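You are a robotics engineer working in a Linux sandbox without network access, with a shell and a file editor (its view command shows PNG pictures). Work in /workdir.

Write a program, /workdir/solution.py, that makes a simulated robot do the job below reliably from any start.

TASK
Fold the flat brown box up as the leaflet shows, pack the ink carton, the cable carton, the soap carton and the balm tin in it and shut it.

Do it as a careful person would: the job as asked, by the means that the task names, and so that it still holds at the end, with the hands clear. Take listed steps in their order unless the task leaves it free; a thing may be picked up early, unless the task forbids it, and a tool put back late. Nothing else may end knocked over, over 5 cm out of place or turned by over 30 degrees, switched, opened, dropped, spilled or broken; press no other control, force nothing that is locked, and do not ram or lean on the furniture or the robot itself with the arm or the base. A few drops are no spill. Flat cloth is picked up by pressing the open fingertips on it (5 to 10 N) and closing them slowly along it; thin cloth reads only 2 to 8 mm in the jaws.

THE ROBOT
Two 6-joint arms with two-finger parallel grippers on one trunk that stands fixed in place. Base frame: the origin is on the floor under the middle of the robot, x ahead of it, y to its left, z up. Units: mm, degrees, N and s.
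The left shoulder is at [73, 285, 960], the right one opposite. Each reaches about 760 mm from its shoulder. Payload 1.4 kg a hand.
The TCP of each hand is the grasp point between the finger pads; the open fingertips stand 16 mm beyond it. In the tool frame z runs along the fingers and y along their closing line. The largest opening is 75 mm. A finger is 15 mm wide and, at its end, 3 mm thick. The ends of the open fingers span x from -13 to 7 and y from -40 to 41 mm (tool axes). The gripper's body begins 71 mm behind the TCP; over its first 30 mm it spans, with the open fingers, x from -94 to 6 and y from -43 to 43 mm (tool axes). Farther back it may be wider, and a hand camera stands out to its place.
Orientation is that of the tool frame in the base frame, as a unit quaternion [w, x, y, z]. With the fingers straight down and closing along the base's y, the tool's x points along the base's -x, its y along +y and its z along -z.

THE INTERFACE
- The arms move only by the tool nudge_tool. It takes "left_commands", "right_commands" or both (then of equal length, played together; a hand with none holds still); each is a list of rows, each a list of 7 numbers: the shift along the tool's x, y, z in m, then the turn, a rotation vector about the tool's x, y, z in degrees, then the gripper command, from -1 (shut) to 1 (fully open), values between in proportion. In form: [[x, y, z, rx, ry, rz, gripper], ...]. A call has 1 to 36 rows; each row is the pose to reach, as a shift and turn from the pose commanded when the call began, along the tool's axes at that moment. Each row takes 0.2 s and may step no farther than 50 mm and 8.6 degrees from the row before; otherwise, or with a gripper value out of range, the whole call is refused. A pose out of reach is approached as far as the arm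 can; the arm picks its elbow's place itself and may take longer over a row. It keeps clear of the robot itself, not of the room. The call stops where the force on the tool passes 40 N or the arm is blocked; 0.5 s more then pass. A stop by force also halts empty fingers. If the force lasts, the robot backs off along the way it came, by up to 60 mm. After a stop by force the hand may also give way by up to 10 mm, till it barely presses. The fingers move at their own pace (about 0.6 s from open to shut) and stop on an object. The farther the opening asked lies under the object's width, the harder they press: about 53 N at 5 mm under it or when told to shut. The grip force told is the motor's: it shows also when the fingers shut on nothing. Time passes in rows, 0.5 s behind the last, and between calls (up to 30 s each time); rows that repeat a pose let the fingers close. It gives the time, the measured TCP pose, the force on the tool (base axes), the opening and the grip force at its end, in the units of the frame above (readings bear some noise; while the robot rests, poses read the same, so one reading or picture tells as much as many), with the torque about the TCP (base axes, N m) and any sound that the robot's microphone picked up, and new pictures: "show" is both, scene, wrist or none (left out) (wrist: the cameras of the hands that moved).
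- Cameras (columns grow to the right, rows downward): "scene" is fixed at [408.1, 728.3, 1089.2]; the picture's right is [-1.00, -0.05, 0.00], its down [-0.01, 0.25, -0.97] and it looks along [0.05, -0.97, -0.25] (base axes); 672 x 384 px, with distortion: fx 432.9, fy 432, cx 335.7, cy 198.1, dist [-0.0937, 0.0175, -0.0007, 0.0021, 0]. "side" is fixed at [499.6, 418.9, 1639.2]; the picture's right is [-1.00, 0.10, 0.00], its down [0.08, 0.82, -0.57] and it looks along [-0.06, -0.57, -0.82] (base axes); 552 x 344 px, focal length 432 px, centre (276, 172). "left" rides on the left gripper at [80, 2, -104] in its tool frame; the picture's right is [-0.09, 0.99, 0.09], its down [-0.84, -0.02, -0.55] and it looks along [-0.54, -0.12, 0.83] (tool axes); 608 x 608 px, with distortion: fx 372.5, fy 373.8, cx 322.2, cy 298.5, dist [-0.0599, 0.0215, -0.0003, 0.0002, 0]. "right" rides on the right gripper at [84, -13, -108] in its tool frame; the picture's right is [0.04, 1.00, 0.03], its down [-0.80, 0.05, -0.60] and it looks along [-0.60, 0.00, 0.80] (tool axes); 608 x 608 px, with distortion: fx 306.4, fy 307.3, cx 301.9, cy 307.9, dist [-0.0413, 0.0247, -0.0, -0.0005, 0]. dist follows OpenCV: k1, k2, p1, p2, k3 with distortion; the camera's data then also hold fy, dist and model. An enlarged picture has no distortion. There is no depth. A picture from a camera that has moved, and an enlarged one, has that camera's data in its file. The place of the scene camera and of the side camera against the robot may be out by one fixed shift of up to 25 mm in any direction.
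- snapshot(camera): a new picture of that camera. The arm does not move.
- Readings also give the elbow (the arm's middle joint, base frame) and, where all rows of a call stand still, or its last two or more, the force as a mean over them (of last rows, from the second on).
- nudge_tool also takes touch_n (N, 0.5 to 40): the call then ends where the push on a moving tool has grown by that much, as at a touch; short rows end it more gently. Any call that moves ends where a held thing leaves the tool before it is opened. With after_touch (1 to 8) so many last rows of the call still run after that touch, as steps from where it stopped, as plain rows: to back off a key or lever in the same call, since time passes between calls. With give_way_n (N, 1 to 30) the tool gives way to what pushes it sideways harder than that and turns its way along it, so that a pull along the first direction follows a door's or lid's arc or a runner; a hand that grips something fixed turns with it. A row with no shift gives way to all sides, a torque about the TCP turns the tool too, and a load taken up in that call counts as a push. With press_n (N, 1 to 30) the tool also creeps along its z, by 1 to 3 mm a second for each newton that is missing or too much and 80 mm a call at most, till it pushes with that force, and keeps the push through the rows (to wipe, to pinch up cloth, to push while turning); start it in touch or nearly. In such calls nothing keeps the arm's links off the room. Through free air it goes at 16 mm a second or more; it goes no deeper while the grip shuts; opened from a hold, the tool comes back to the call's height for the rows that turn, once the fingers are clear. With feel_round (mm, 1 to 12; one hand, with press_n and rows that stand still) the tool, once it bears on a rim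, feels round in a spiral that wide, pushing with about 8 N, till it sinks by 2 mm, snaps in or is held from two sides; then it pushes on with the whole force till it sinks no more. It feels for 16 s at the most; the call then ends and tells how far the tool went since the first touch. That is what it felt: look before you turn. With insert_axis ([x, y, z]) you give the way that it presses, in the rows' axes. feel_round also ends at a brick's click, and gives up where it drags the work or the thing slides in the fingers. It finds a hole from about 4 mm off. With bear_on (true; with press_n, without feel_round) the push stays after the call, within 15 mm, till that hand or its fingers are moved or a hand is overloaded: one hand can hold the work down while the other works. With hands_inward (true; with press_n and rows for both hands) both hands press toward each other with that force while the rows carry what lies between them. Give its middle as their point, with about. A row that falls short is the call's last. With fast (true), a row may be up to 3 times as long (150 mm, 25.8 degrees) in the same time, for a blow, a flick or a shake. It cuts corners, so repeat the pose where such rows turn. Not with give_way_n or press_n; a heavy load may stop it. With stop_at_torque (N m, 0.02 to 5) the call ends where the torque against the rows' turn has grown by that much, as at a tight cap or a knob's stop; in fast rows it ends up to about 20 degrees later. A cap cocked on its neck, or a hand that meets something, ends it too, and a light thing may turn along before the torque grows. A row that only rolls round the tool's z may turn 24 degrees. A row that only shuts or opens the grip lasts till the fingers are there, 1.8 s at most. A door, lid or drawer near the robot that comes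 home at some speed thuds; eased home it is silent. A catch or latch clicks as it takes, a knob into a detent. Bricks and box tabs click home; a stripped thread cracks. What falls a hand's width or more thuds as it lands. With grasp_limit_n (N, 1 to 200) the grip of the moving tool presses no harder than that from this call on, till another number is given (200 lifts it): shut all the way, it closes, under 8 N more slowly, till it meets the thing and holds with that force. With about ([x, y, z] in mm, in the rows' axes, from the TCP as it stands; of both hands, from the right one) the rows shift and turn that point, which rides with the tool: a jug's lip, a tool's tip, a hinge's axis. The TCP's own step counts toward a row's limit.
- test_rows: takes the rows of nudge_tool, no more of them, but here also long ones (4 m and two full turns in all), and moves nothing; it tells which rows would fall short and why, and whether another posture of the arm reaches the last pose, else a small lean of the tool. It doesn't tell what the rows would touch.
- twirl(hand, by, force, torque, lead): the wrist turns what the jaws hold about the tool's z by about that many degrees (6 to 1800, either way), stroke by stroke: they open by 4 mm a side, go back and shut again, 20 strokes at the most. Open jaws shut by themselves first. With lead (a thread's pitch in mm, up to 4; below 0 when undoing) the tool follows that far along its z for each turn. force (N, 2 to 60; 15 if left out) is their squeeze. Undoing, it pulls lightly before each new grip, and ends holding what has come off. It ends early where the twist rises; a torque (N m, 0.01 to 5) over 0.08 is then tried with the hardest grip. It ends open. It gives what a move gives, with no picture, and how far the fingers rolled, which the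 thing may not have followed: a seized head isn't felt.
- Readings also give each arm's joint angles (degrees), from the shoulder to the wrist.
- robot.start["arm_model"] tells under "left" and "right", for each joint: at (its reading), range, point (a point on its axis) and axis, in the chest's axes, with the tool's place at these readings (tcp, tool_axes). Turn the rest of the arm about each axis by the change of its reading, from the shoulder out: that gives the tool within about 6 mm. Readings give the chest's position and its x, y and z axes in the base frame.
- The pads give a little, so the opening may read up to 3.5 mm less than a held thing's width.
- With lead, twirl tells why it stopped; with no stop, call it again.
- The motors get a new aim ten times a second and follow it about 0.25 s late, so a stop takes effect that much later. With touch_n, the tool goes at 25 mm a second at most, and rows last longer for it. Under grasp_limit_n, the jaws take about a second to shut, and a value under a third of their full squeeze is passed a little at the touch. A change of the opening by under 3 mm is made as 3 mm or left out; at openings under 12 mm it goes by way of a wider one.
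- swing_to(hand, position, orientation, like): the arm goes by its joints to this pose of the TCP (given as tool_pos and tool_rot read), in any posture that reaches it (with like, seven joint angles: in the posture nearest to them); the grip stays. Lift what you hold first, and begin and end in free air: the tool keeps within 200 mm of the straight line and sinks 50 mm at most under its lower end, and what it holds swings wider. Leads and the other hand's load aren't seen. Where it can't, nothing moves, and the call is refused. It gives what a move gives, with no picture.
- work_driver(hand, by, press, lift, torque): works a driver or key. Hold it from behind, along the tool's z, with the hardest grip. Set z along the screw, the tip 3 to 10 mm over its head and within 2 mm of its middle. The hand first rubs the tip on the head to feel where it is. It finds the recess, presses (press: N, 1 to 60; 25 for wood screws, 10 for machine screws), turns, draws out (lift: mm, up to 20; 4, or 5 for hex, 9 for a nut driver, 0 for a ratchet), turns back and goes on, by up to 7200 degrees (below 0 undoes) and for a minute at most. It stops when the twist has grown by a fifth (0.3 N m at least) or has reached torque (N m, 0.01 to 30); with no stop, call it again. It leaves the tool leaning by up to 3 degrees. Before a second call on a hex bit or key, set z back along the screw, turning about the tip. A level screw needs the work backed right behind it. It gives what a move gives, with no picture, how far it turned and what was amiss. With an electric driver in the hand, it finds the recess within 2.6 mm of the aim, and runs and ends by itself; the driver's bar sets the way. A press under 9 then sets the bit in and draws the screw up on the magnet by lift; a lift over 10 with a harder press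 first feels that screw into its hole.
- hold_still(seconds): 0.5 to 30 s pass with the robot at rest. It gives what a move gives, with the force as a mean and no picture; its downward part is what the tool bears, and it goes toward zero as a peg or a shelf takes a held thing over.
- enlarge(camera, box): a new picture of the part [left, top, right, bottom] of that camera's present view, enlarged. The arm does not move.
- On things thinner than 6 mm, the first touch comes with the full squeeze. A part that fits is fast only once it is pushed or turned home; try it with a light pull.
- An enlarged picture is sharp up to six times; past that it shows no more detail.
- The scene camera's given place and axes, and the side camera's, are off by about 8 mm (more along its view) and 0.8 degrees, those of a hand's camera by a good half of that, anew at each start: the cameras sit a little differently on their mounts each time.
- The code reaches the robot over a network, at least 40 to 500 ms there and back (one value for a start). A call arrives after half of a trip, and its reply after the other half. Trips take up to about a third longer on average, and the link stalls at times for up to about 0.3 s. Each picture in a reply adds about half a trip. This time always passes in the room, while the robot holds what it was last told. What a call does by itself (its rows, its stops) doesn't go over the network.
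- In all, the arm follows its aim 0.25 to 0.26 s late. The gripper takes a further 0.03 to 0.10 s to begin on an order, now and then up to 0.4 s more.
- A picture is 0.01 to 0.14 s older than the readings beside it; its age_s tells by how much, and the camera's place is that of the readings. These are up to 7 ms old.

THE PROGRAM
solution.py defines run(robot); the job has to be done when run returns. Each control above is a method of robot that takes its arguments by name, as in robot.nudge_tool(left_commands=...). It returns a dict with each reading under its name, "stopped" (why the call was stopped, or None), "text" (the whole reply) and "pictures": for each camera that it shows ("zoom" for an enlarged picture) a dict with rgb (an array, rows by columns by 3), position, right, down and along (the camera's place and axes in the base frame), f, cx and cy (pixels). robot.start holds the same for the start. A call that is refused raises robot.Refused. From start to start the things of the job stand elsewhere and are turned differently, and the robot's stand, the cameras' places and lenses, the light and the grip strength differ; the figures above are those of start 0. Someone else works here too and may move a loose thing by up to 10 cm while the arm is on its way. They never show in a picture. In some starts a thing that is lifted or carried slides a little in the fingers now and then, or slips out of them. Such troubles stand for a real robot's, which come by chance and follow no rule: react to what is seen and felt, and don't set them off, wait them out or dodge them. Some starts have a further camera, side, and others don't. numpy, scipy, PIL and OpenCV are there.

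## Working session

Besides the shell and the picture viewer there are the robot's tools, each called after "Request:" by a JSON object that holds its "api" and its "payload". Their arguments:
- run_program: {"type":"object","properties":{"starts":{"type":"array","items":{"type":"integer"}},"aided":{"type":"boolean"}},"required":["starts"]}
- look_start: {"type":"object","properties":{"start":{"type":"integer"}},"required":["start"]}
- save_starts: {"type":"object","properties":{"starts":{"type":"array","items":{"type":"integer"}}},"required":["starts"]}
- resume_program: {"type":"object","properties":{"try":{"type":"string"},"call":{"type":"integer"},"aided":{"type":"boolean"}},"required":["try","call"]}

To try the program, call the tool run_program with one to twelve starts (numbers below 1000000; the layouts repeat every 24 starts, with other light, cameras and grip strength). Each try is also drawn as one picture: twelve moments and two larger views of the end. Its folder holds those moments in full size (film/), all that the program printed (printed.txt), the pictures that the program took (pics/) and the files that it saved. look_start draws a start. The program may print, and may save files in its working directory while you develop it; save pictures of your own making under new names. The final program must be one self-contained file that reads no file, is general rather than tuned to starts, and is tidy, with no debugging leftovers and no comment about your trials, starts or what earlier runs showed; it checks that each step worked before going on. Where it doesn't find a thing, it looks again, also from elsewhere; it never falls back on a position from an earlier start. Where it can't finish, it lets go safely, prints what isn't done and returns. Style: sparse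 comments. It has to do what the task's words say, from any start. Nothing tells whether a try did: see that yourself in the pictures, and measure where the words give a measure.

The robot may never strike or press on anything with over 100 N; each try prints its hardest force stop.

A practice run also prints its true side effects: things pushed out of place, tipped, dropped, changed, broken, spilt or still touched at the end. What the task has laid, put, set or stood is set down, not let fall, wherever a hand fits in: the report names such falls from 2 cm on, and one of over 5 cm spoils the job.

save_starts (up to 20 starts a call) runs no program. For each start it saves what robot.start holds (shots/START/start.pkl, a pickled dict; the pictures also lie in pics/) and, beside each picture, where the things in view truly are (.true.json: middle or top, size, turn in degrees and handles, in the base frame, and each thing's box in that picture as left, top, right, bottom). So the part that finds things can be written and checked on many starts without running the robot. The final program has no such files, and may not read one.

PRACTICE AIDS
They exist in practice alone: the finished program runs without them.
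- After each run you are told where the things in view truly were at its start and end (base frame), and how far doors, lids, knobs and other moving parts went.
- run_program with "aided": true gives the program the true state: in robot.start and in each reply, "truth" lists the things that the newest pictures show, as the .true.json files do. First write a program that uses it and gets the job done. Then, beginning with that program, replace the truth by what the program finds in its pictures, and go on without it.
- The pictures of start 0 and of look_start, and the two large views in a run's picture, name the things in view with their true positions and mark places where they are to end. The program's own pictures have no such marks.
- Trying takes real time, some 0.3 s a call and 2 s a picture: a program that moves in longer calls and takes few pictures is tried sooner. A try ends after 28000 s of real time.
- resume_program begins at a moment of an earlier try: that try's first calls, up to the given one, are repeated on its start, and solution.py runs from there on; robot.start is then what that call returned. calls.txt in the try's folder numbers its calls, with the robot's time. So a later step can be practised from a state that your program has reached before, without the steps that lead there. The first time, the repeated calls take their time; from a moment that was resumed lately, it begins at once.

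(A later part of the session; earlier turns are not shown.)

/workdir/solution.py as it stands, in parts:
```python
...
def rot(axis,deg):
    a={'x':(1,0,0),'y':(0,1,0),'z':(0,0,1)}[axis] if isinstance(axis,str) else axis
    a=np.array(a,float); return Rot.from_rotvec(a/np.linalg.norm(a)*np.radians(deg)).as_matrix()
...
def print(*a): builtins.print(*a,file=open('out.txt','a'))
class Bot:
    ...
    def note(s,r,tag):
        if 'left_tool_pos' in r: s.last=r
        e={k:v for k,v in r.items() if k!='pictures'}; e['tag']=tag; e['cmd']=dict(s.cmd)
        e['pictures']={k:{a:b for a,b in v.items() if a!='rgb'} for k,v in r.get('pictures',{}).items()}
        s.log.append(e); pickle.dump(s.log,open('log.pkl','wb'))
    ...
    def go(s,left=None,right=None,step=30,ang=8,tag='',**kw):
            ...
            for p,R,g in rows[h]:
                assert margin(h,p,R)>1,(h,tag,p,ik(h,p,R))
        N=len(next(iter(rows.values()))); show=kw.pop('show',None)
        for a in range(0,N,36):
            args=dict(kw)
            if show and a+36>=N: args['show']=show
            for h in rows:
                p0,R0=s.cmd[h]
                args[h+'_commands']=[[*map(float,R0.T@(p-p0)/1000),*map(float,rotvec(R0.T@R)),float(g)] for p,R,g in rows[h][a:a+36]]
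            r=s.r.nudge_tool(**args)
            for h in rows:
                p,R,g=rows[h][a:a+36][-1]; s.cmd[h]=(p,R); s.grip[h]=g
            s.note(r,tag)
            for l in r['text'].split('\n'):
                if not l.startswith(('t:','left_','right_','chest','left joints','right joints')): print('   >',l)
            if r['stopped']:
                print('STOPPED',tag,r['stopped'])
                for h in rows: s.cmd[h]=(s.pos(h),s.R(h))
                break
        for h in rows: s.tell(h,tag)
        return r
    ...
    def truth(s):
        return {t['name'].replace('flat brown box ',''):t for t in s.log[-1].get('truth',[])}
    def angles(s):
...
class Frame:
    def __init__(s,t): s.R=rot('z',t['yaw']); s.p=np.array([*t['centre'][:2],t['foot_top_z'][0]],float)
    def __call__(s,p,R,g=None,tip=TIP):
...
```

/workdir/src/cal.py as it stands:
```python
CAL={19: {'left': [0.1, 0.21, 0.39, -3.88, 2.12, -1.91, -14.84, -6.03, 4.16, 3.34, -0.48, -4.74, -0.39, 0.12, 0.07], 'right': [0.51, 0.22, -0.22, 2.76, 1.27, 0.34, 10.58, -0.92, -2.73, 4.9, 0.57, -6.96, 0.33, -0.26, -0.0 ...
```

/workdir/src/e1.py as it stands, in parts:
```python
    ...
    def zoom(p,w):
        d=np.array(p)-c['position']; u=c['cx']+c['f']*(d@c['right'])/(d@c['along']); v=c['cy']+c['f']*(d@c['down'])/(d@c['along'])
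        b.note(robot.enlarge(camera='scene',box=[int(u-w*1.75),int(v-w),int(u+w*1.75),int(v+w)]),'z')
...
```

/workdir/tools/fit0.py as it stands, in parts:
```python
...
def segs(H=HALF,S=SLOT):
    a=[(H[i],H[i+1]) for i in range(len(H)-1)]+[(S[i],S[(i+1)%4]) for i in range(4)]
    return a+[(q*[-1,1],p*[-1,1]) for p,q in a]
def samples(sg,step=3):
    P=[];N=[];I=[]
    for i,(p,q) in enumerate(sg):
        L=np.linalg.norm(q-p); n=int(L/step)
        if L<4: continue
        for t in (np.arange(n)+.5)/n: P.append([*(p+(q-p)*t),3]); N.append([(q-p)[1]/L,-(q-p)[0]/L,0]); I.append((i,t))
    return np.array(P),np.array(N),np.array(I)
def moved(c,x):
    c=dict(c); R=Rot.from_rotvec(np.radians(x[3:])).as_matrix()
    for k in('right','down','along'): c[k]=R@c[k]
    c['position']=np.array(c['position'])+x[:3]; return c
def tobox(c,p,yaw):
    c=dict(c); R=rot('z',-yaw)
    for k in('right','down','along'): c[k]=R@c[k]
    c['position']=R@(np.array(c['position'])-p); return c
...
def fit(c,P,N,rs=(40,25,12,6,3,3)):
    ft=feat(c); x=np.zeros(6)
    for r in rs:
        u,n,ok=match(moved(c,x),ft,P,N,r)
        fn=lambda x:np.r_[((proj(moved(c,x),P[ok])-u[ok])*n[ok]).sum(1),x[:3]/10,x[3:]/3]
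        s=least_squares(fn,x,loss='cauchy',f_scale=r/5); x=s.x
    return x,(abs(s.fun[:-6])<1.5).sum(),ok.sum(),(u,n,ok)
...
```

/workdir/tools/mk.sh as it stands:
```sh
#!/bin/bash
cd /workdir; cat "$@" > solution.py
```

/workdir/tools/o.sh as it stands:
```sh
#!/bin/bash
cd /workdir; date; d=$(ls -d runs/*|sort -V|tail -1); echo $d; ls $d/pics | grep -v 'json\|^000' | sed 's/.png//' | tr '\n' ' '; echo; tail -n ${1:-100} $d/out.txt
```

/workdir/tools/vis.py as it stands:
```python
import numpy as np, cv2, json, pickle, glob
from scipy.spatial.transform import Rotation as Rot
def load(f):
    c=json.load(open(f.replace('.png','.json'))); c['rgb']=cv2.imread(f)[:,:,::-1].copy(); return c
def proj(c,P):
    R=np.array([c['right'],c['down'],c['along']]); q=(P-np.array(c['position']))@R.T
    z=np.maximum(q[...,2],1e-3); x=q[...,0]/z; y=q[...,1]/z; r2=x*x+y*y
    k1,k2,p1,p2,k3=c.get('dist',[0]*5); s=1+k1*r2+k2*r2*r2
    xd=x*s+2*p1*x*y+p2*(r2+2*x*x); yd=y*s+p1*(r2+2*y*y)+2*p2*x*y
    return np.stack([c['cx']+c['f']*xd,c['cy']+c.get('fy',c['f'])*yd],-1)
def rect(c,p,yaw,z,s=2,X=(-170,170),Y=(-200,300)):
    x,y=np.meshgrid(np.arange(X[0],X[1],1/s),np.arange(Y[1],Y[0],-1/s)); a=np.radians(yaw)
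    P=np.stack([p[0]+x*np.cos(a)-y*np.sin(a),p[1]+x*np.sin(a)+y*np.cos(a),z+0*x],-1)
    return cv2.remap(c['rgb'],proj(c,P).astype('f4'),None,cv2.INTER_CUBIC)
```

```bash
cd /workdir; cat > src/a_math.py <<'E'
"""Folds a flat mailer box, packs four small goods into it and shuts it."""
import itertools

import cv2
import numpy as np
from scipy.ndimage import gaussian_filter1d
from scipy.optimize import least_squares
from scipy.spatial.transform import Rotation


class Failed(Exception):
    """A step did not work and cannot be put right."""


# ---------------------------------------------------------------- geometry

X, Y, Z = np.eye(3)
norm = np.linalg.norm


def vec(*values):
    return np.array(values, float)


def unit(v):
    return np.asarray(v, float) / norm(v)


def sin(degrees):
    return np.sin(np.radians(degrees))


def cos(degrees):
    return np.cos(np.radians(degrees))


def atan(y, x):
    return np.degrees(np.arctan2(y, x))


def wrap(degrees, period=360):
    return (degrees + period / 2) % period - period / 2


def turn(rotation_vector):
    return cv2.Rodrigues(np.radians(np.asarray(rotation_vector, float)))[0]


def turn_vector(R):
    return np.degrees(Rotation.from_matrix(R).as_rotvec())


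def aim(fingers, closing):
    """Tool axes with z along `fingers` and y as near to `closing` as can be."""
    z = unit(fingers)
    y = unit(closing - z * (z @ closing))
    return np.c_[np.cross(y, z), y, z]


E
cat > src/b_arm.py <<'E'
# ---------------------------------------------------------------- arms

LOW = vec(-148, -88, 2, -88, 2, -118)
HIGH = vec(173, 118, 175, 88, 178, 118)
STIFFNESS = vec(80, 80, 80, 10, 10, 10)
STICTION = vec(0.15, 0.3, 0.25, 0.5, 0.5, 0.5)
PLAY = vec(0.14, 0.06, 0, 0, 0.04, 0.07)
TCP = vec(44, 0, 166.3)
TIP = vec(0, 0, 16)
OPEN = 75.0


def links(side, q):
    """Origin and axes of each link; the last is the TCP's."""
    p, R = vec(60, -300 * side, 960), turn(Z * side * q[0])
    out = [(p, R)]
    for shift, angle in (((20, 0, 0), q[1]), ((0, 0, 264), q[2]), ((-60, 0, 245), q[3])):
        p, R = p + R @ shift, R @ turn(Y * angle)
        out.append((p, R))
    p, R = p + R[:, 2] * 74, R @ turn(X * side * (q[4] - 90))
    out.append((p, R))
    R = R @ turn(Z * side * q[5])
    return out + [(p + R @ TCP, R)]


def solve(side, p, R):
    """Joint angles for a TCP pose, or None where it is too far."""
    wrist = p - R @ TCP - (60, -300 * side, 960)
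    heading = atan(wrist[1], wrist[0])
    M = turn(-Z * heading) @ R
    lean = np.degrees(np.arcsin(np.clip(-M[1, 2], -1, 1)))
    pitch = atan(M[0, 2], M[2, 2]) % 360
    r, z = norm(wrist[:2]) - 20 - 74 * sin(pitch), wrist[2] - 74 * cos(pitch)
    fore = np.hypot(245, 60)
    c = (r * r + z * z - 264 ** 2 - fore ** 2) / (2 * 264 * fore)
    if abs(c) > 1:
        return None
    bend = np.degrees(np.arccos(c))
    shoulder = atan(r, z) - atan(fore * sin(bend), 264 + fore * cos(bend))
    elbow = bend + atan(60, 245)
    return vec(side * heading, shoulder, elbow, pitch - shoulder - elbow, 90 + side * lean,
               side * atan(M[1, 0], M[1, 1]))


def tip_jacobian(side, q):
    frames = links(side, q)
    tip = frames[5][0] + frames[5][1] @ TIP
    axes = [R[:, k] * s for (_, R), k, s in zip(frames, (2, 1, 1, 1, 0, 2), (side, 1, 1, 1, side, side))]
    points = [p for p, _ in frames[:5]] + [frames[4][0]]
    return np.cross(axes, tip - np.array(points)).T / 1000


class Pose:
    """Where the fingertips are to be, how wide open, and the force they are to push with."""

    def __init__(self, p, R, gap=0.0, push=(0, 0, 0)):
        self.p, self.R, self.gap, self.push = vec(*p), R, gap, vec(*push)

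    def but(self, shift=0, **changes):
        return Pose(**{**vars(self), "p": self.p + shift, **changes})

    def towards(self, other, t):
        return Pose(self.p + (other.p - self.p) * t, self.R @ turn(turn_vector(self.R.T @ other.R) * t),
                    self.gap + (other.gap - self.gap) * t, self.push + (other.push - self.push) * t)


class Arm:
    def __init__(self, name, side):
        self.name, self.side = name, side
        self.offsets, self.base, self.mount = np.zeros(6), np.zeros(3), np.zeros(6)
        self.lead, self.trim, self.slack = np.zeros(6), np.zeros(6), np.zeros(6)
        self.q = self.goal = self.commanded = None

    def read(self, reply):
        w, x, y, z = reply[self.name + "_tool_rot"]
        self.reading = vec(*reply[self.name + "_tool_pos"]), Rotation.from_quat([x, y, z, w]).as_matrix()
        q = np.delete(reply[self.name + "_joint angles"], 2)
        finer = solve(self.side, *self.reading)
        if finer is not None and abs(finer - q).max() < 1:
            q = finer
        if self.q is not None:
            self.slack = np.clip(self.slack + self.q - q, -PLAY, PLAY)
        self.q = q
        self.gap = reply[self.name + "_finger_gap"]
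        self.force = vec(*reply[self.name + "_wrist_force"])

    def pose_at(self, q, gap=0.0):
        p, R = links(self.side, q + self.offsets)[5]
        return Pose(p + R @ TIP + self.base, R, gap)

    @property
    def now(self):
        return self.pose_at(self.q + self.slack, self.gap)

    def joints(self, pose):
        q = solve(self.side, pose.p - pose.R @ TIP - self.base, pose.R)
        return None if q is None else q - self.offsets

    def margin(self, pose):
        """Degrees left to the nearest joint limit or to a stretched elbow."""
        q = self.joints(pose)
        return -99 if q is None else min((q - LOW).min(), (HIGH - q).min(), (q[2] - 22) / 2)

    def command_for(self, pose, before):
        """The TCP pose to ask for, so that the soft joints end at `pose` with its push."""
        q = self.joints(pose)
        self.lead = np.clip(self.lead + 1.5 * (q - self.joints(before)), -STICTION - PLAY, STICTION + PLAY)
        load = np.degrees(tip_jacobian(self.side, q).T @ pose.push / STIFFNESS)
        return links(self.side, np.clip(q + self.lead + self.trim + load, LOW + 0.7, HIGH - 0.7))[5]

    def rows(self, poses):
        p0, R0 = self.commanded
        out = []
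        for pose in poses:
            self.commanded = p, R = self.command_for(pose, self.goal)
            self.goal = pose
            grip = np.clip(pose.gap / OPEN * 2 - 1, -1, 1)
            out.append([float(v) for v in (*R0.T @ (p - p0) / 1000, *turn_vector(R0.T @ R), grip)])
        return out

    def resync(self):
        self.commanded = self.reading
        self.goal = self.pose_at(self.q, self.goal.gap if self.goal else self.gap)
        self.lead, self.trim = np.zeros(6), np.zeros(6)


class Body:
    """Both arms, moved through fingertip poses."""

    def __init__(self, robot):
        self.robot = robot
        self.arms = self.left, self.right = Arm("left", -1), Arm("right", 1)
        self.take(robot.start)
        for arm in self.arms:
            arm.resync()

    def take(self, reply):
        self.reply = reply
        for arm in self.arms:
            arm.read(reply)

    def move(self, paths, speed=150, ease=True, rest=0, **options):
        """Takes each arm through its poses in step; False if the robot cut the move short."""
        paths = {arm: [path] if isinstance(path, Pose) else list(path) for arm, path in paths.items()}
        legs = max(map(len, paths.values()))
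        paths = {arm: [arm.goal] + path + path[-1:] * (legs - len(path)) for arm, path in paths.items()}
        lengths = [max(self.row_count(path[i], path[i + 1], speed) for path in paths.values()) for i in range(legs)]
        marks = np.r_[0, np.cumsum(lengths)]
        tail = [t for t in (0.9, 0.35, 0.08) if ease and t < marks[-1] - 0.2] + [0]
        ticks = np.linspace(0, marks[-1] - tail[0], int(np.ceil(marks[-1] - tail[0])) + 1)[1:]
        ticks = np.interp(np.r_[ticks, marks[-1] - vec(*tail[1:], *[0] * rest)], marks, range(legs + 1))
        rows = {}
        for arm, path in paths.items():
            rows[arm] = [path[i].towards(path[i + 1], t - i) for t in ticks for i in [min(int(t), legs - 1)]]
            if min(map(arm.margin, rows[arm])) < min(0.5, arm.margin(arm.goal) - 1):
                raise Failed(f"the {arm.name} hand cannot reach {np.round(min(rows[arm], key=arm.margin).p)}")
        for first in range(0, len(ticks), 36):
            commands = {arm.name + "_commands": arm.rows(rows[arm][first:first + 36]) for arm in rows}
            self.take(self.robot.nudge_tool(**commands, **options))
            short = [arm for arm in rows if self.reply["stopped"] or f"{arm.name} hand out of reach" in self.reply["text"]]
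            for arm in short:
                arm.resync()
            if short:
                return False
        return True

    @staticmethod
    def row_count(a, b, speed):
        swing = norm(turn_vector(a.R.T @ b.R)) / min(6.5, 2 + speed / 20) + norm(b.push - a.push) / 3
        return max(norm(b.p - a.p) / (0.2 * speed), swing, abs(b.gap - a.gap) / min(25, 0.4 * speed), 1e-3)

    def settle(self, *arms, within=1.0):
        """Works off what friction has left between goal and pose."""
        for _ in range(3):
            late = [arm for arm in arms if norm(arm.now.p - arm.goal.p) > within]
            if not late:
                return
            for arm in late:
                error = arm.joints(arm.goal) - arm.q - arm.slack
                arm.lead = np.where(abs(error) > 0.08, np.sign(error) * (STICTION + PLAY), arm.lead)
            self.move({arm: arm.goal for arm in late})

    def swing(self, arm, pose):
        p, R = links(arm.side, arm.joints(pose))[5]
        x, y, z, w = Rotation.from_matrix(R).as_quat()
        self.take(self.robot.swing_to(hand=arm.name, position=p.tolist(), orientation=[w, x, y, z]))
        arm.resync()
        if not self.reply["stopped"]:
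            arm.commanded, arm.goal = (p, R), pose.but(gap=arm.goal.gap)


E
cat > src/dbg.py <<'E'
# ---------------------------------------------------------------- DEBUG
import builtins, pickle, sys, traceback
np.set_printoptions(precision=1,suppress=True,linewidth=220)
def log(*a): builtins.print(*a,file=open('out.txt','a'))
SHORT={'left side':'SL','right side':'SR','left front ear':'eFL','right front ear':'eFR','left back ear':'eBL','right back ear':'eBR','front wall':'F','wall top':'T','inner wall':'I','back wall':'B','lid':'L','lid flap':'fl','left lid wing':'wL','right lid wing':'wR'}
class Spy:
    def __init__(s,r): s.r=r; s.start=r.start; s.Refused=r.Refused; s.n=0; s.T={}; s.body=None; s.quiet=False; s.upd(r.start); s.log=[]; s.fresh={}; s.state=None
    def upd(s,r):
        s.fresh={t['name'].replace('flat brown box ',''):t for t in r.get('truth',[])}; s.T.update(s.fresh)
    def __getattr__(s,name):
        def f(**k):
            if s.state is not None: pickle.dump(s.state(),open(f'st_{s.n}.pkl','wb'))
            r=getattr(s.r,name)(**k); s.n+=1; s.upd(r)
            e={a:b for a,b in r.items() if a!='pictures'}; e['pictures']={a:{c:d for c,d in b.items() if c!='rgb'} for a,b in r.get('pictures',{}).items()}; e['n']=s.n
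            st=[f.name for f in traceback.extract_stack() if f.filename.endswith('solution.py')]; tag='/'.join([x for x in st if x not in('run','f','move','main','<genexpr>')][-2:]); e['tag']=tag
            o=[]
            if 'left_tool_pos' in r and s.body:
                for a in s.body.arms:
                    a.read(r)
                    if a.name+'_commands' in k or k.get('hand')==a.name:
                        B=getattr(s,'frame',None); B=B() if callable(B) else B; R,p=(B.R,B.p) if B else (np.eye(3),0)
                        o+=[a.name[0],R.T@(a.now.p-p),'d',R.T@(a.now.p-a.goal.p),'F',np.round(R.T@a.force).astype(int),'g',a.gap]
                e['arms']={a.name:(a.now.p,a.now.R,a.gap) for a in s.body.arms}
            b=s.fresh.get('flat brown box',{})
            if o and not s.quiet: log(s.n,int(r['t']),tag,*o,'|',*([*map(int,b['centre']),int(b['yaw']),b['tilt']] if b else []),' '.join(f"{SHORT[n]}{t['now']:.0f}" for n,t in sorted(s.fresh.items()) if n in SHORT and abs(t['now'])>1))
            for l in r['text'].split('\n'):
                if 'left_tool_pos' in r and not l.startswith(('t:','left_','right_','chest','left joints','right joints','stops so','picture')) and 'mean' not in l[:40]: log('   >',l[:200])
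            pickle.dump(e,open('log.pkl','ab'))
            return r
        return f
class TrueFrame:
    def __init__(s,t): s.R=turn(Z*t['yaw']); s.p=np.array([*t['centre'][:2],t['foot_top_z'][0]],float)
    def pose(s,p,R,gap=0,push=(0,0,0),at=(0,0,0)):
        return Pose(s.p+s.R@(vec(*p)-R@vec(*at)),s.R@R,gap,s.R@vec(*push))
def known(robot):
    robot=Spy(robot); b=Body(robot); robot.body=b; F=robot.frame=TrueFrame(robot.T['flat brown box'])
    cal=CAL[19 if abs(F.p[0]-431)<2 else 7]
    for a in b.arms:
        x=vec(*cal[a.name]); a.offsets,a.base,a.mount=x[:6],x[6:9],x[9:]; a.resync(); b.swing(a,a.pose_at(vec(0,10,90,60,90,0)))
    return robot,b,F
D0=turn(Z*90)@np.diag([-1.,1,-1])
E
cat > src/e4.py <<'E'
def run(robot):
    robot,b,F=known(robot); a=b.right; c=robot.start['pictures']['side']
    p=vec(420,-40,880); v=unit(p-c['position']); log(v)
    for gap in (0,75):
      for axis in (0,1):
        best=[]
        for s in(1,-1):
            for t in range(0,360,5):
                z=turn(v*t)@unit(np.cross(v,X)); R=aim(z,v*s if axis else np.cross(z,v*s)); P=Pose(p+R@vec(20,0,60),R,gap); best.append((min(a.margin(P),15)-z[2],s,t,P))
        P=max(best)[3]; b.swing(a,P); b.move({a:P},rest=3); b.settle(a)
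        for off,w in(((-10,0,-95),130),((-10,0,-35),50)):
            d=P.p+P.R@off-c['position']; k=c['f']/(d@c['along']); u=c['cx']+k*(d@c['right']); vv=c['cy']+k*(d@c['down']); w*=k
            robot.enlarge(camera='side',box=[int(u-w*1.6),int(vv-w),int(u+w*1.6),int(vv+w)])
    b.swing(a,a.pose_at(vec(0,10,90,60,90,0)))
    # lifts
    PL=turn(-Y*15)@turn(X*25)@D0; l=b.left
    b.move({l:[F.pose((-60,0,60),PL),F.pose((-60,0,15),PL)]}); b.move({l:[F.pose((-60,0,4),PL),F.pose((-60,0,4),PL,push=(0,0,-15))]},30)
    for lean,push in((15,4),(15,7),(30,5)):
        P=turn(Y*lean)@turn(X*20)@D0; at=(0,-37.5,0)
        b.move({a:[F.pose((150,0,70),P,75,at=at),F.pose((150,0,12),P,75,at=at)]}); b.settle(a)
        b.move({a:[F.pose((150,0,1.5),P,75,at=at),F.pose((150,0,1.5),P,75,(0,0,-3),at=at)]},20)
        b.move({a:F.pose((146,0,1.5),P,75,(-push,0,-2),at=at)},10,show='wrist')
        for t in (8,20,45):
            b.move({a:F.pose((96.5+50*cos(t),0,50*sin(t)),P,75,(-push*(1-t/45),0,0),at=at)},15,show='wrist')
        if robot.T['right side']['now']>20: break
    P=turn(Y*25)@turn(X*20)@D0
    b.move({a:[F.pose((155,0,40),P,75,at=at),F.pose((155,0,70),P,75,at=at),F.pose((155,0,70),P),F.pose((152,0,10),P)]},60)
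    for x in (110,100,92,85,75,65):
        b.move({a:F.pose((x,0,25),P)},40,show='scene'); b.move({a:F.pose((145,0,15),P)},60)
    for k in range(3):
        robot.hold_still(seconds=4); b.move({a:a.goal})
E
cat src/a_math.py src/b_arm.py src/cal.py src/dbg.py src/e4.py > solution.py
```

```text
(no output)
```

Request:
{"api": "run_program", "payload": {"starts": [19], "aided": true}}

```text
start 19: the program ran to its end; ended at 132 s after 75 calls; force stops 1, the hardest at 53 N; side effects: flat box is still touched; picture: runs/009_start19/film.png
truly, at the start (base frame, mm): flat brown box middle [431.0, 29.0, 742.0], turned -87.0 degrees; ink carton middle [458.0, 304.0, 750.0], turned -101.0 degrees; flat brown box inside top [433.0, 30.0, 744.0], turned -87.0 degrees; cable carton middle [485.0, -168.0, 749.0], turned -94.0 degrees; soap carton middle [331.0, 285.0, 750.0], turned -9.0 degrees; balm tin middle [356.0, -170.0, 750.0], turned -111.0 degrees; flat brown box right front ear middle [345.0, -96.0, 742.0], turned to -0.0 degrees (shut 90.0, open 0.0); flat brown box left front ear middle [333.0, 146.0, 742.0], turned to -0.0 degrees (shut 90.0, open 0.0); flat brown box inner wall middle [283.0, 22.0, 742.0], turned to -0.0 degrees (shut 90.0, open 0.0); flat brown box wall top middle [311.0, 24.0, 742.0], turned to -0.0 degrees (shut 90.0, open 0.0); flat brown box front wall middle [339.0, 25.0, 742.0], turned to -0.0 degrees (shut 90.0, open 0.0); flat brown box left side middle [425.0, 151.0, 742.0], turned to 0.0 degrees (shut 90.0, open 0.0); flat brown box right side middle [437.0, -92.0, 742.0], turned to 0.0 degrees (shut 90.0, open 0.0); flat brown box left back ear middle [516.0, 155.0, 742.0], turned to 0.0 degrees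 (shut 90.0, open 0.0); flat brown box right back ear middle [528.0, -87.0, 742.0], turned to 0.0 degrees (shut 90.0, open 0.0); flat brown box back wall middle [523.0, 34.0, 742.0], turned to -0.0 degrees (shut 90.0, open 0.0)
truly, at the end (base frame, mm): flat brown box middle [433.0, 27.0, 742.0], turned -87.0 degrees; ink carton middle [458.0, 304.0, 750.0], turned -101.0 degrees; flat brown box inside top [435.0, 27.0, 744.0], turned -87.0 degrees; cable carton middle [576.0, -200.0, 749.0], turned -94.0 degrees; soap carton middle [331.0, 285.0, 750.0], turned -9.0 degrees; balm tin middle [356.0, -170.0, 750.0], turned -111.0 degrees; flat brown box right side middle [439.0, -95.0, 743.0], turned to 0.3 degrees (shut 90.0, open 0.0); flat brown box left side middle [427.0, 149.0, 743.0], turned to 0.1 degrees (shut 90.0, open 0.0); flat brown box right front ear middle [347.0, -99.0, 743.0], turned to 0.0 degrees (shut 90.0, open 0.0); flat brown box left front ear middle [335.0, 144.0, 743.0], turned to 0.0 degrees (shut 90.0, open 0.0); flat brown box front wall middle [341.0, 22.0, 743.0], turned to 0.0 degrees (shut 90.0, open 0.0); flat brown box right back ear middle [530.0, -90.0, 743.0], turned to 0.0 degrees (shut 90.0, open 0.0); flat brown box left back ear middle [518.0, 153.0, 743.0], turned to 0.0 degrees (shut 90.0, open 0.0); flat brown box back wall middle [525.0, 32.0, 742.0], turned to 0.0 degrees (shut 90.0, open 0.0); flat brown box wall top middle [313.0, 21.0, 743.0], turned to -0.0 degrees (shut 90.0, open 0.0); flat brown box inner wall middle [285.0, 20.0, 743.0], turned to -0.0 degrees (shut 90.0, open 0.0)
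truly, parts that move: flat brown box right front ear turns from 90 (shut) to 0 (open) degrees: -0 at the start, -0 to -0 on the way, 0 at the end; flat brown box left front ear turns from 90 (shut) to 0 (open) degrees: -0 at the start, -0 to -0 on the way, 0 at the end; flat brown box inner wall turns from 90 (shut) to 0 (open) degrees: -0 at the start, -0 to -0 on the way, -0 at the end; flat brown box wall top turns from 90 (shut) to 0 (open) degrees: -0 at the start, -0 to -0 on the way, -0 at the end; flat brown box front wall turns from 90 (shut) to 0 (open) degrees: -0 at the start, -0 to -0 on the way, 0 at the end; flat brown box left side turns from 90 (shut) to 0 (open) degrees: 0 at the start, 0 to 0.1 on the way, 0.1 at the end; flat brown box right side turns from 90 (shut) to 0 (open) degrees: 0 at the start, 0 to 4.5 on the way, 0.3 at the end; flat brown box left back ear turns from 90 (shut) to 0 (open) degrees: 0 at the start, 0 to 0 on the way, 0 at the end
```

```bash
/workdir/tools/o.sh
```

```text
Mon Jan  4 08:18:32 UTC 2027
runs/009_start19
008_zoom 009_zoom 014_zoom 015_zoom 021_zoom 022_zoom 029_zoom 030_zoom 041_right 043_right 044_right 045_right 053_right 054_right 055_right 057_right 065_right 066_right 067_right 069_right 072_scene 074_scene 076_scene 078_scene 080_scene 082_scene 
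1 1 known/swing l [-270.5    2.2  241.9] d [-67.5  96.8  47.1] F [-1 -2 -2] g 75.0 | 431 29 742 -87 0 
2 2 known/swing r [327.3 -28.6 233. ] d [241.3 135.2  39.2] F [0 7 3] g 75.0 | 431 29 742 -87 0 
[-0.3  0.6 -0.7]
3 3 swing r [116.2   9.9 105.9] d [-213.5   35.1 -129. ] F [ 7 -5  0] g 75.0 | 431 29 742 -87 0 
4 7  r [120.1  11.3 110.6] d [ 1.6 -2.1 -1.9] F [-6  5  0] g 0.0 | 431 29 742 -87 0 
5 8 settle r [116.8  12.7 112. ] d [-1.7 -0.7 -0.5] F [ 3 -1  2] g 0.0 | 431 29 742 -87 0 
6 9 settle r [118.7  13.6 112. ] d [ 0.3  0.2 -0.5] F [ 7 -6  2] g 0.0 | 431 29 742 -87 0 
9 11 swing r [114.9  -8.6  93.9] d [ -3.6 -22.  -18.5] F [-6  4 -2] g 0.0 | 431 29 742 -87 0 
10 12  r [113.8  -8.3  93.2] d [-0.3 -3.3 -3.1] F [-8  6 -2] g 0.0 | 431 29 742 -87 0 
11 13 settle r [114.3  -5.6  95.7] d [ 0.2 -0.6 -0.6] F [-2  0 -4] g 0.0 | 431 29 742 -87 0 
14 15 swing r [119.5  14.2 115. ] d [ 5.4 19.3 18.6] F [0 1 2] g 0.0 | 431 29 742 -87 0 
15 18  r [119.5  15.1 114.5] d [1.  1.7 2. ] F [-1  1  0] g 72.8 | 431 29 742 -87 0 
16 19 settle r [118.7  12.2 111.1] d [ 0.2 -1.2 -1.4] F [-6  4 -1] g 72.8 | 431 29 742 -87 0 
17 20 settle r [118.3  13.2 111.6] d [-0.1 -0.2 -0.9] F [-2  1 -4] g 72.8 | 431 29 742 -87 0 
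20 22 swing r [115.   -8.6  94.6] d [ -3.5 -22.  -17.9] F [ 1 -1 -2] g 72.8 | 431 29 742 -87 0 
21 23  r [113.5  -8.7  93.5] d [-0.6 -3.7 -2.9] F [-1  0 -2] g 72.8 | 431 29 742 -87 0 
22 25 settle r [115.5  -5.9  94.8] d [ 1.4 -0.9 -1.6] F [-8  6 -2] g 72.8 | 431 29 742 -87 0 
23 25 settle r [113.5  -5.   95.3] d [-0.5  0.  -1.1] F [ 2 -1 -1] g 72.8 | 431 29 742 -87 0 
24 26 settle r [112.6  -4.9  96.8] d [-1.5  0.1  0.5] F [-6  6 -2] g 72.8 | 431 29 742 -87 0 
27 28 swing r [334.7 -28.  233.3] d [220.7 -23.  136.9] F [0 5 2] g 72.8 | 431 29 742 -87 0 
28 32  l [-60.1  -2.8  13.3] d [-0.1 -2.8 -1.7] F [-1  0  3] g 0.0 | 431 29 742 -87 0 
29 34  l [-58.5  -4.5   4.2] d [ 1.5 -4.5  0.2] F [-3 -6 14] g 0.0 | 431 28 742 -87 0 
   > stopped in row 6 (left hand): the force on the tool passed its limit at 53 N (the readings are from after the stop); the commanded pose is now the measured one
30 37  r [115.3  -5.6  17.8] d [ 1.5 -5.6 -3.9] F [-1  0  4] g 72.8 | 431 28 742 -87 0 
31 38 settle r [116.8  -4.9  17.5] d [ 3.  -4.9 -4.2] F [-2  5 -2] g 72.8 | 431 28 742 -87 0 
32 39 settle r [113.7  -4.7  18.7] d [-0.  -4.7 -3. ] F [ 0  1 -4] g 72.8 | 431 28 742 -87 0 
33 40 settle r [116.3  -1.4  19.9] d [ 2.6 -1.4 -1.8] F [ 0 -1 -2] g 72.8 | 432 28 742 -87 0 
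34 42  r [118.7  -6.9   7.7] d [ 4.9 -6.9 -3.6] F [ 1 -3 24] g 72.6 | 432 28 742 -87 0 
35 43  r [114.1  -6.4   7.9] d [ 4.3 -6.4 -3.3] F [11 -6 15] g 73.5 | 432 28 742 -87 0 
36 45  r [110.   -5.8  13.7] d [ 0.2 -5.8 -2.9] F [ 4 -1 -6] g 73.5 | 432 28 742 -87 0 SR3
37 47  r [97.  -1.8 29.1] d [-10.3  -1.8   2.3] F [ 1  0 -3] g 72.8 | 432 28 742 -87 0 
38 50  r [95.8 -1.2 43.1] d [ 0.1 -1.2 -2. ] F [ 1  0 -3] g 72.8 | 432 28 742 -87 0 
39 52  r [117.4  -5.3  17. ] d [ 3.6 -5.3 -4.7] F [ 0 -3  2] g 72.8 | 432 28 742 -87 0 
40 53 settle r [114.2  -3.2  19.4] d [ 0.4 -3.2 -2.3] F [-1  2 -3] g 72.8 | 432 28 742 -87 0 
41 54 settle r [115.5  -2.5  20.1] d [ 1.7 -2.5 -1.6] F [-1  1 -2] g 72.8 | 432 28 742 -87 0 
42 55 settle r [115.4  -2.   20.4] d [ 1.6 -2.  -1.3] F [-2  3 -2] g 72.8 | 432 28 742 -87 0 
43 57  r [117.9  -8.    7.3] d [ 4.1 -8.  -3.9] F [ 2 -5 25] g 72.6 | 432 28 742 -87 0 
44 58  r [107.4  -7.9   9. ] d [-2.4 -7.9 -2.2] F [14 -7 13] g 73.7 | 432 28 742 -87 0 
45 60  r [107.2  -7.3  14.6] d [-2.6 -7.3 -2.1] F [ 6  3 -6] g 73.7 | 432 28 742 -87 0 SR4
46 62  r [89.3 -3.  31.8] d [-17.9  -3.    5. ] F [-1  4 -4] g 72.8 | 432 28 742 -87 0 
47 65  r [96.5 -2.3 42.6] d [ 0.9 -2.3 -2.5] F [ 0  1 -5] g 72.8 | 432 28 742 -87 0 
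48 67  r [122.8  -6.1  25.5] d [ 5.3 -6.1 -5.2] F [ 1 -5  3] g 72.8 | 432 28 742 -87 0 
49 68 settle r [119.6  -2.4  28.6] d [ 2.1 -2.4 -2.1] F [ 0  1 -3] g 72.8 | 432 28 742 -87 0 
50 69 settle r [119.   -2.3  29.2] d [ 1.5 -2.3 -1.5] F [-1  1 -3] g 72.8 | 432 28 742 -87 0 
51 70 settle r [118.   -0.1  30.5] d [ 0.5 -0.1 -0.3] F [ 1 -1 -3] g 72.8 | 432 28 742 -87 0 
52 72  r [118.7  -7.6  17. ] d [ 1.2 -7.6 -3.2] F [ 6 -2 25] g 74.1 | 432 28 742 -87 0 
53 74  r [115.4  -7.6  17.1] d [ 1.9 -7.6 -3.2] F [16 -8 21] g 75.0 | 432 28 742 -87 0 
54 76  r [101.2  -6.   30.3] d [-12.3  -6.    4.6] F [ 1  1 -4] g 75.0 | 432 28 742 -87 0 
55 78  r [99.1 -2.1 39.8] d [-11.9  -2.1   3.9] F [ 0  0 -4] g 75.0 | 432 28 742 -87 0 
56 81  r [99.8 -0.9 53.4] d [ 0.5 -0.9 -0.7] F [-1  6 -4] g 75.0 | 432 28 742 -87 0 
57 84  r [151.4  -6.9   6.8] d [-0.6 -6.9 -3.2] F [0 0 4] g 0.0 | 432 27 742 -87 0 
58 87  r [112.2  -2.3  23.5] d [ 2.2 -2.3 -1.5] F [ 1  0 -4] g 0.0 | 432 27 742 -87 0 
59 89  r [148.4  -4.3  12.2] d [ 3.4 -4.3 -2.8] F [-1  2  2] g 0.0 | 433 27 742 -87 0 
60 91  r [101.1  -2.8  22. ] d [ 1.1 -2.8 -3. ] F [ 2 -6  2] g 0.0 | 433 27 742 -87 0 
61 93  r [148.6  -4.8  10.7] d [ 3.6 -4.8 -4.3] F [-2  3 -2] g 0.0 | 433 27 742 -87 0 
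62 96  r [94.  -2.3 21.6] d [ 2.  -2.3 -3.4] F [ 2 -6  2] g 0.0 | 433 27 742 -87 0 
63 98  r [148.2  -4.5  12.3] d [ 3.2 -4.5 -2.7] F [-2  2 -1] g 0.0 | 433 27 742 -87 0 
64 101  r [86.9 -2.3 22.5] d [ 1.9 -2.3 -2.5] F [ 3 -6  1] g 0.0 | 433 27 742 -87 0 
65 103  r [148.6  -5.   11.7] d [ 3.6 -5.  -3.3] F [ 0  4 -3] g 0.0 | 433 27 742 -87 0 
66 106  r [75.8 -1.7 22.7] d [ 0.8 -1.7 -2.3] F [ 3 -6  3] g 0.0 | 433 27 742 -87 0 
67 108  r [148.2  -5.   12.9] d [ 3.2 -5.  -2.1] F [-2  4 -2] g 0.0 | 433 27 742 -87 0 
68 112  r [66.1 -2.2 22.7] d [ 1.1 -2.2 -2.3] F [ 3 -6  2] g 0.0 | 433 27 742 -87 0 
69 114  r [148.   -3.2  12.1] d [ 3.  -3.2 -2.9] F [-2  6 -3] g 0.0 | 433 27 742 -87 0 
71 120  r [148.   -3.2  12.2] d [ 3.  -3.2 -2.8] F [-2  6 -3] g 0.0 | 433 27 742 -87 0 
73 126  r [148.   -3.3  12.2] d [ 3.  -3.3 -2.8] F [-2  6 -4] g 0.0 | 433 27 742 -87 0 
75 131  r [148.   -3.3  12.2] d [ 3.  -3.3 -2.8] F [-2  6 -3] g 0.0 | 433 27 742 -87 0 
```

```bash
cd /workdir; cat > tools/lg.py <<'E'
import pickle
def readlog(run):
    L=[]; f=open(run+'/log.pkl','rb')
    while True:
        try: L.append(pickle.load(f))
        except EOFError: return L
E
cat > /tmp/g.py <<'E'
exec(open('tools/fit0.py').read()); from lg import *
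run='runs/009_start19'; L=readlog(run); P,N,I=samples(segs())
c0=tobox(load(run+'/pics/000_side.png'),(431,29,741),-87); x,a,b,_=fit(c0,P,N,(10,6,3,2)); print(x,a,b)
fs=sorted(glob.glob(run+'/pics/*zoom.png')); ims=[]; k=0
for e in L:
    if 'arms' in e: p,R,g=e['arms']['right']
    if 'zoom' in e['pictures']:
        c=moved(tobox(load(fs[k]),(431,29,741),-87),x); B=rot('z',87); axis=(k//2)%2; big=k%2; k+=1
        s=7 if big else 2.2; U=((-50,14) if big else (-110,110)) if axis else (((-32,32) if g<5 else (16,80)) if big else (-100,100)); V=(-66,6) if big else (-220,9.1)
        u,v=np.meshgrid(np.arange(*U,1/s),np.arange(*V,1/s)[:504]); Q=p+u[...,None]*R[:,0 if axis else 1]+v[...,None]*R[:,2]
        im=cv2.remap(c['rgb'],proj(c,(Q-(431,29,741))@B.T).astype('f4'),None,cv2.INTER_CUBIC); im=np.clip(255*(im/150.)**.6,0,255).astype('u1')[:,:,::-1].copy()
        st=10 if big else 20
        for a in range(-200,200,st):
            for b in range(-220,10,st): cv2.circle(im,(int((a-U[0])*s),int((b-V[0])*s)),1,(0,0,255),-1)
            cv2.putText(im,str(a),(int((a-U[0])*s)-8,10),0,.33,(0,255,255)); cv2.putText(im,str(a),(0,int((a-V[0])*s)+3),0,.33,(0,255,255))
        ims.append(im)
a=np.hstack(ims[:4]);b=np.hstack(ims[4:]); cv2.imwrite('/tmp/m.png',np.vstack([a,b]))
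E
python3 /tmp/g.py
cat > src/e5.py <<'E'
def run(robot):
    robot,b,F=known(robot); a=b.right; robot.quiet=True
    STICTION[:]=0; PLAY[:]=0
    np.set_printoptions(precision=2)
    def err(t): log(t,solve(1,*a.commanded)-a.q,a.now.p-a.goal.p,a.force,b.reply['right_torque'])
    P=turn(Y*15)@turn(X*20)@D0; G=F.pose((60,0,60),P)
    b.move({a:G}); err('at')
    for sp in (20,100):
        for d in (X,Y,Z):
            for s in(1,-1):
                b.move({a:a.goal.but(d*s*25)},sp); err((sp,d*s))
    robot.hold_still(seconds=5); err('wait')
    for k in range(8):
        b.move({a:a.goal.but(Z*(1 if k<5 else -1)*1.5)},20); err('small')
    b.move({a:F.pose((60,0,15),P)}); b.move({a:F.pose((60,0,4),P)},20); err('touch')
    for f in (2,4,6,8,10,6,2,0):
        b.move({a:a.goal.but(push=-Z*f)},20); err(f)
    robot.hold_still(seconds=5); err('wait')
E
cat src/a_math.py src/b_arm.py src/cal.py src/dbg.py src/e5.py > solution.py
```

```text
[-7.6 -3.4  0.7  0.4 -0.1  0.2] 592 599
```

View /tmp/m.png

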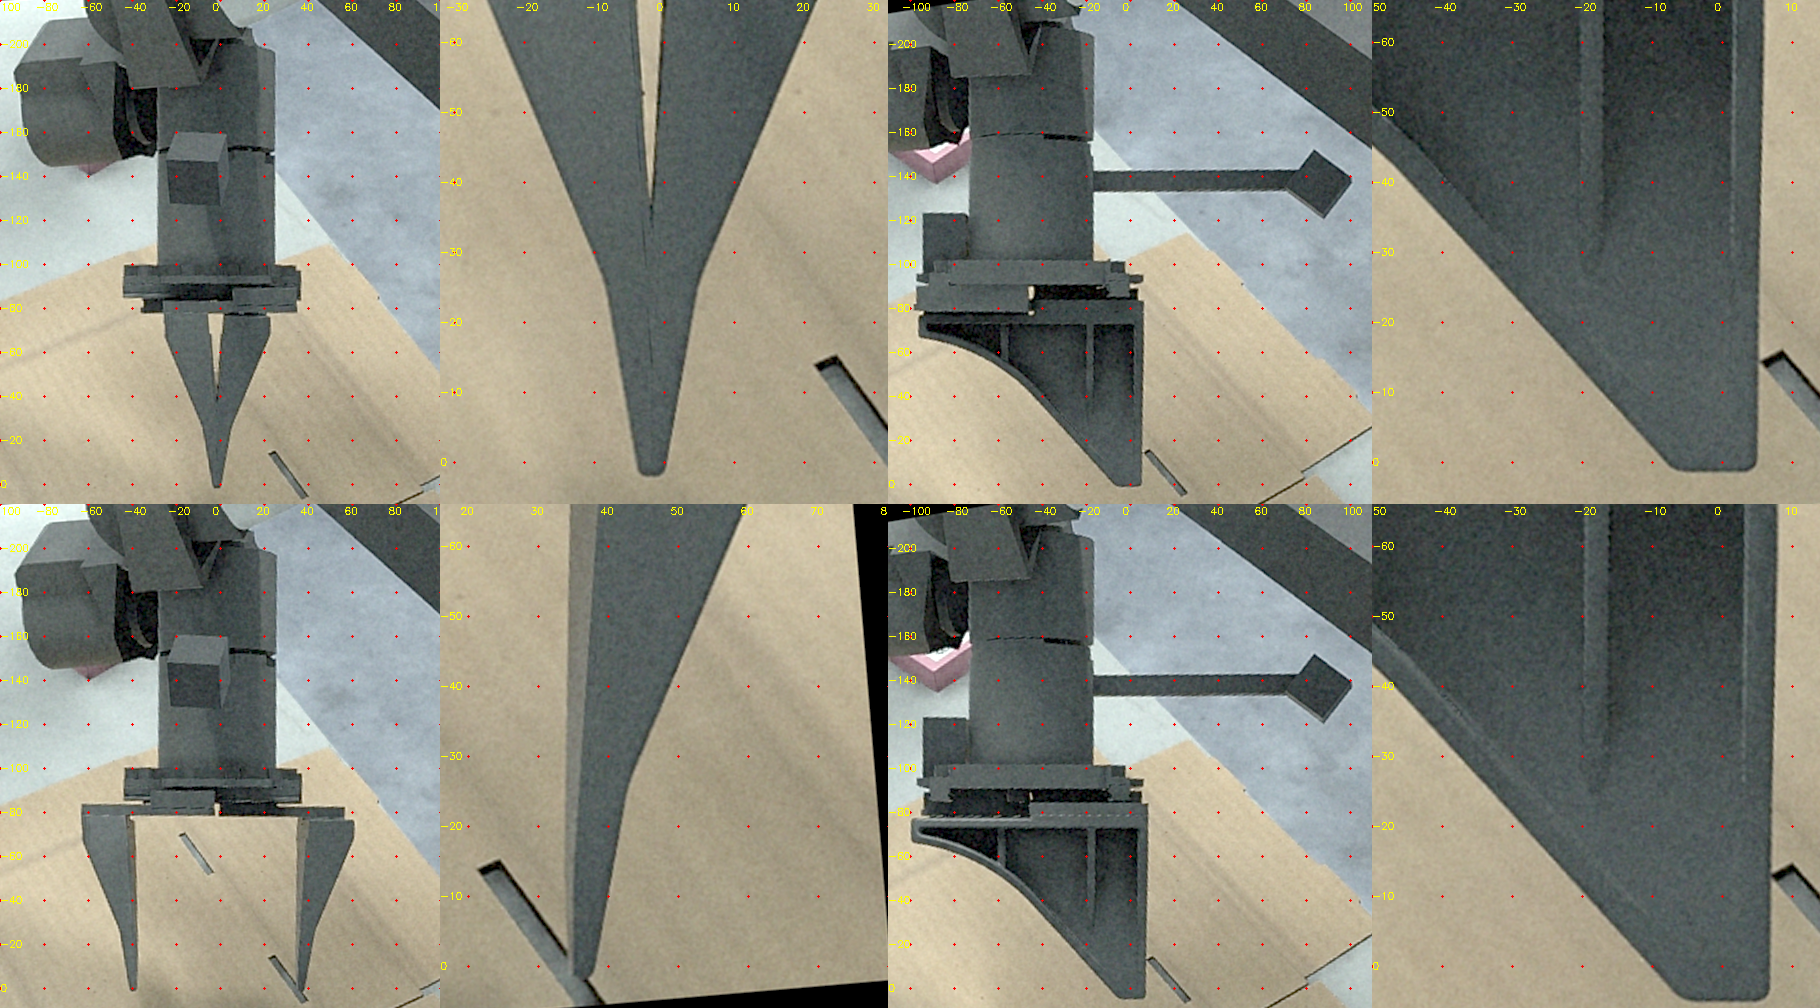

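Request:
{"api": "run_program", "payload": {"starts": [19], "aided": true}}

```text
start 19: the program ran to its end; ended at 65 s after 35 calls; force stops 0; side effects: flat box is still touched; picture: runs/010_start19/film.png
truly, at the start (base frame, mm): flat brown box middle [431.0, 29.0, 742.0], turned -87.0 degrees; ink carton middle [458.0, 304.0, 750.0], turned -101.0 degrees; flat brown box inside top [433.0, 30.0, 744.0], turned -87.0 degrees; cable carton middle [485.0, -168.0, 749.0], turned -94.0 degrees; soap carton middle [331.0, 285.0, 750.0], turned -9.0 degrees; balm tin middle [356.0, -170.0, 750.0], turned -111.0 degrees; flat brown box right front ear middle [345.0, -96.0, 742.0], turned to -0.0 degrees (shut 90.0, open 0.0); flat brown box left front ear middle [333.0, 146.0, 742.0], turned to -0.0 degrees (shut 90.0, open 0.0); flat brown box inner wall middle [283.0, 22.0, 742.0], turned to -0.0 degrees (shut 90.0, open 0.0); flat brown box wall top middle [311.0, 24.0, 742.0], turned to -0.0 degrees (shut 90.0, open 0.0); flat brown box front wall middle [339.0, 25.0, 742.0], turned to -0.0 degrees (shut 90.0, open 0.0); flat brown box left side middle [425.0, 151.0, 742.0], turned to 0.0 degrees (shut 90.0, open 0.0); flat brown box right side middle [437.0, -92.0, 742.0], turned to 0.0 degrees (shut 90.0, open 0.0); flat brown box left back ear middle [516.0, 155.0, 742.0], turned to 0.0 degrees (shut 90.0, open 0.0); flat brown box right back ear middle [528.0, -87.0, 742.0], turned to 0.0 degrees (shut 90.0, open 0.0); flat brown box back wall middle [523.0, 34.0, 742.0], turned to -0.0 degrees (shut 90.0, open 0.0)
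truly, at the end (base frame, mm): flat brown box middle [431.0, 30.0, 742.0], turned -87.0 degrees; ink carton middle [458.0, 304.0, 750.0], turned -101.0 degrees; flat brown box inside top [433.0, 30.0, 744.0], turned -87.0 degrees; cable carton middle [485.0, -168.0, 749.0], turned -94.0 degrees; soap carton middle [331.0, 285.0, 750.0], turned -9.0 degrees; balm tin middle [356.0, -170.0, 750.0], turned -111.0 degrees; flat brown box right side middle [437.0, -92.0, 743.0], turned to 0.0 degrees (shut 90.0, open 0.0); flat brown box right front ear middle [345.0, -96.0, 743.0], turned to -0.0 degrees (shut 90.0, open 0.0); flat brown box front wall middle [339.0, 25.0, 743.0], turned to 0.0 degrees (shut 90.0, open 0.0); flat brown box right back ear middle [528.0, -87.0, 743.0], turned to 0.0 degrees (shut 90.0, open 0.0); flat brown box back wall middle [523.0, 34.0, 743.0], turned to 0.0 degrees (shut 90.0, open 0.0); flat brown box wall top middle [311.0, 24.0, 743.0], turned to -0.0 degrees (shut 90.0, open 0.0); flat brown box inner wall middle [283.0, 22.0, 743.0], turned to -0.0 degrees (shut 90.0, open 0.0); flat brown box left side middle [425.0, 151.0, 743.0], turned to 0.0 degrees (shut 90.0, open 0.0); flat brown box right lid wing middle [618.0, -72.0, 743.0], turned to 0.0 degrees (shut 90.0, open 0.0); flat brown box lid middle [609.0, 39.0, 743.0], turned to -0.0 degrees (shut 90.0, open 0.0)
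truly, parts that move: flat brown box right front ear turns from 90 (shut) to 0 (open) degrees: -0 at the start, -0 to -0 on the way, -0 at the end; flat brown box left front ear turns from 90 (shut) to 0 (open) degrees: -0 at the start, -0 to -0 on the way, -0 at the end; flat brown box inner wall turns from 90 (shut) to 0 (open) degrees: -0 at the start, -0 to -0 on the way, -0 at the end; flat brown box wall top turns from 90 (shut) to 0 (open) degrees: -0 at the start, -0 to -0 on the way, -0 at the end; flat brown box front wall turns from 90 (shut) to 0 (open) degrees: -0 at the start, -0 to -0 on the way, 0 at the end; flat brown box left side turns from 90 (shut) to 0 (open) degrees: 0 at the start, 0 to 0 on the way, 0 at the end; flat brown box right side turns from 90 (shut) to 0 (open) degrees: 0 at the start, 0 to 0 on the way, 0 at the end; flat brown box left back ear turns from 90 (shut) to 0 (open) degrees: 0 at the start, 0 to 0 on the way, 0 at the end
```

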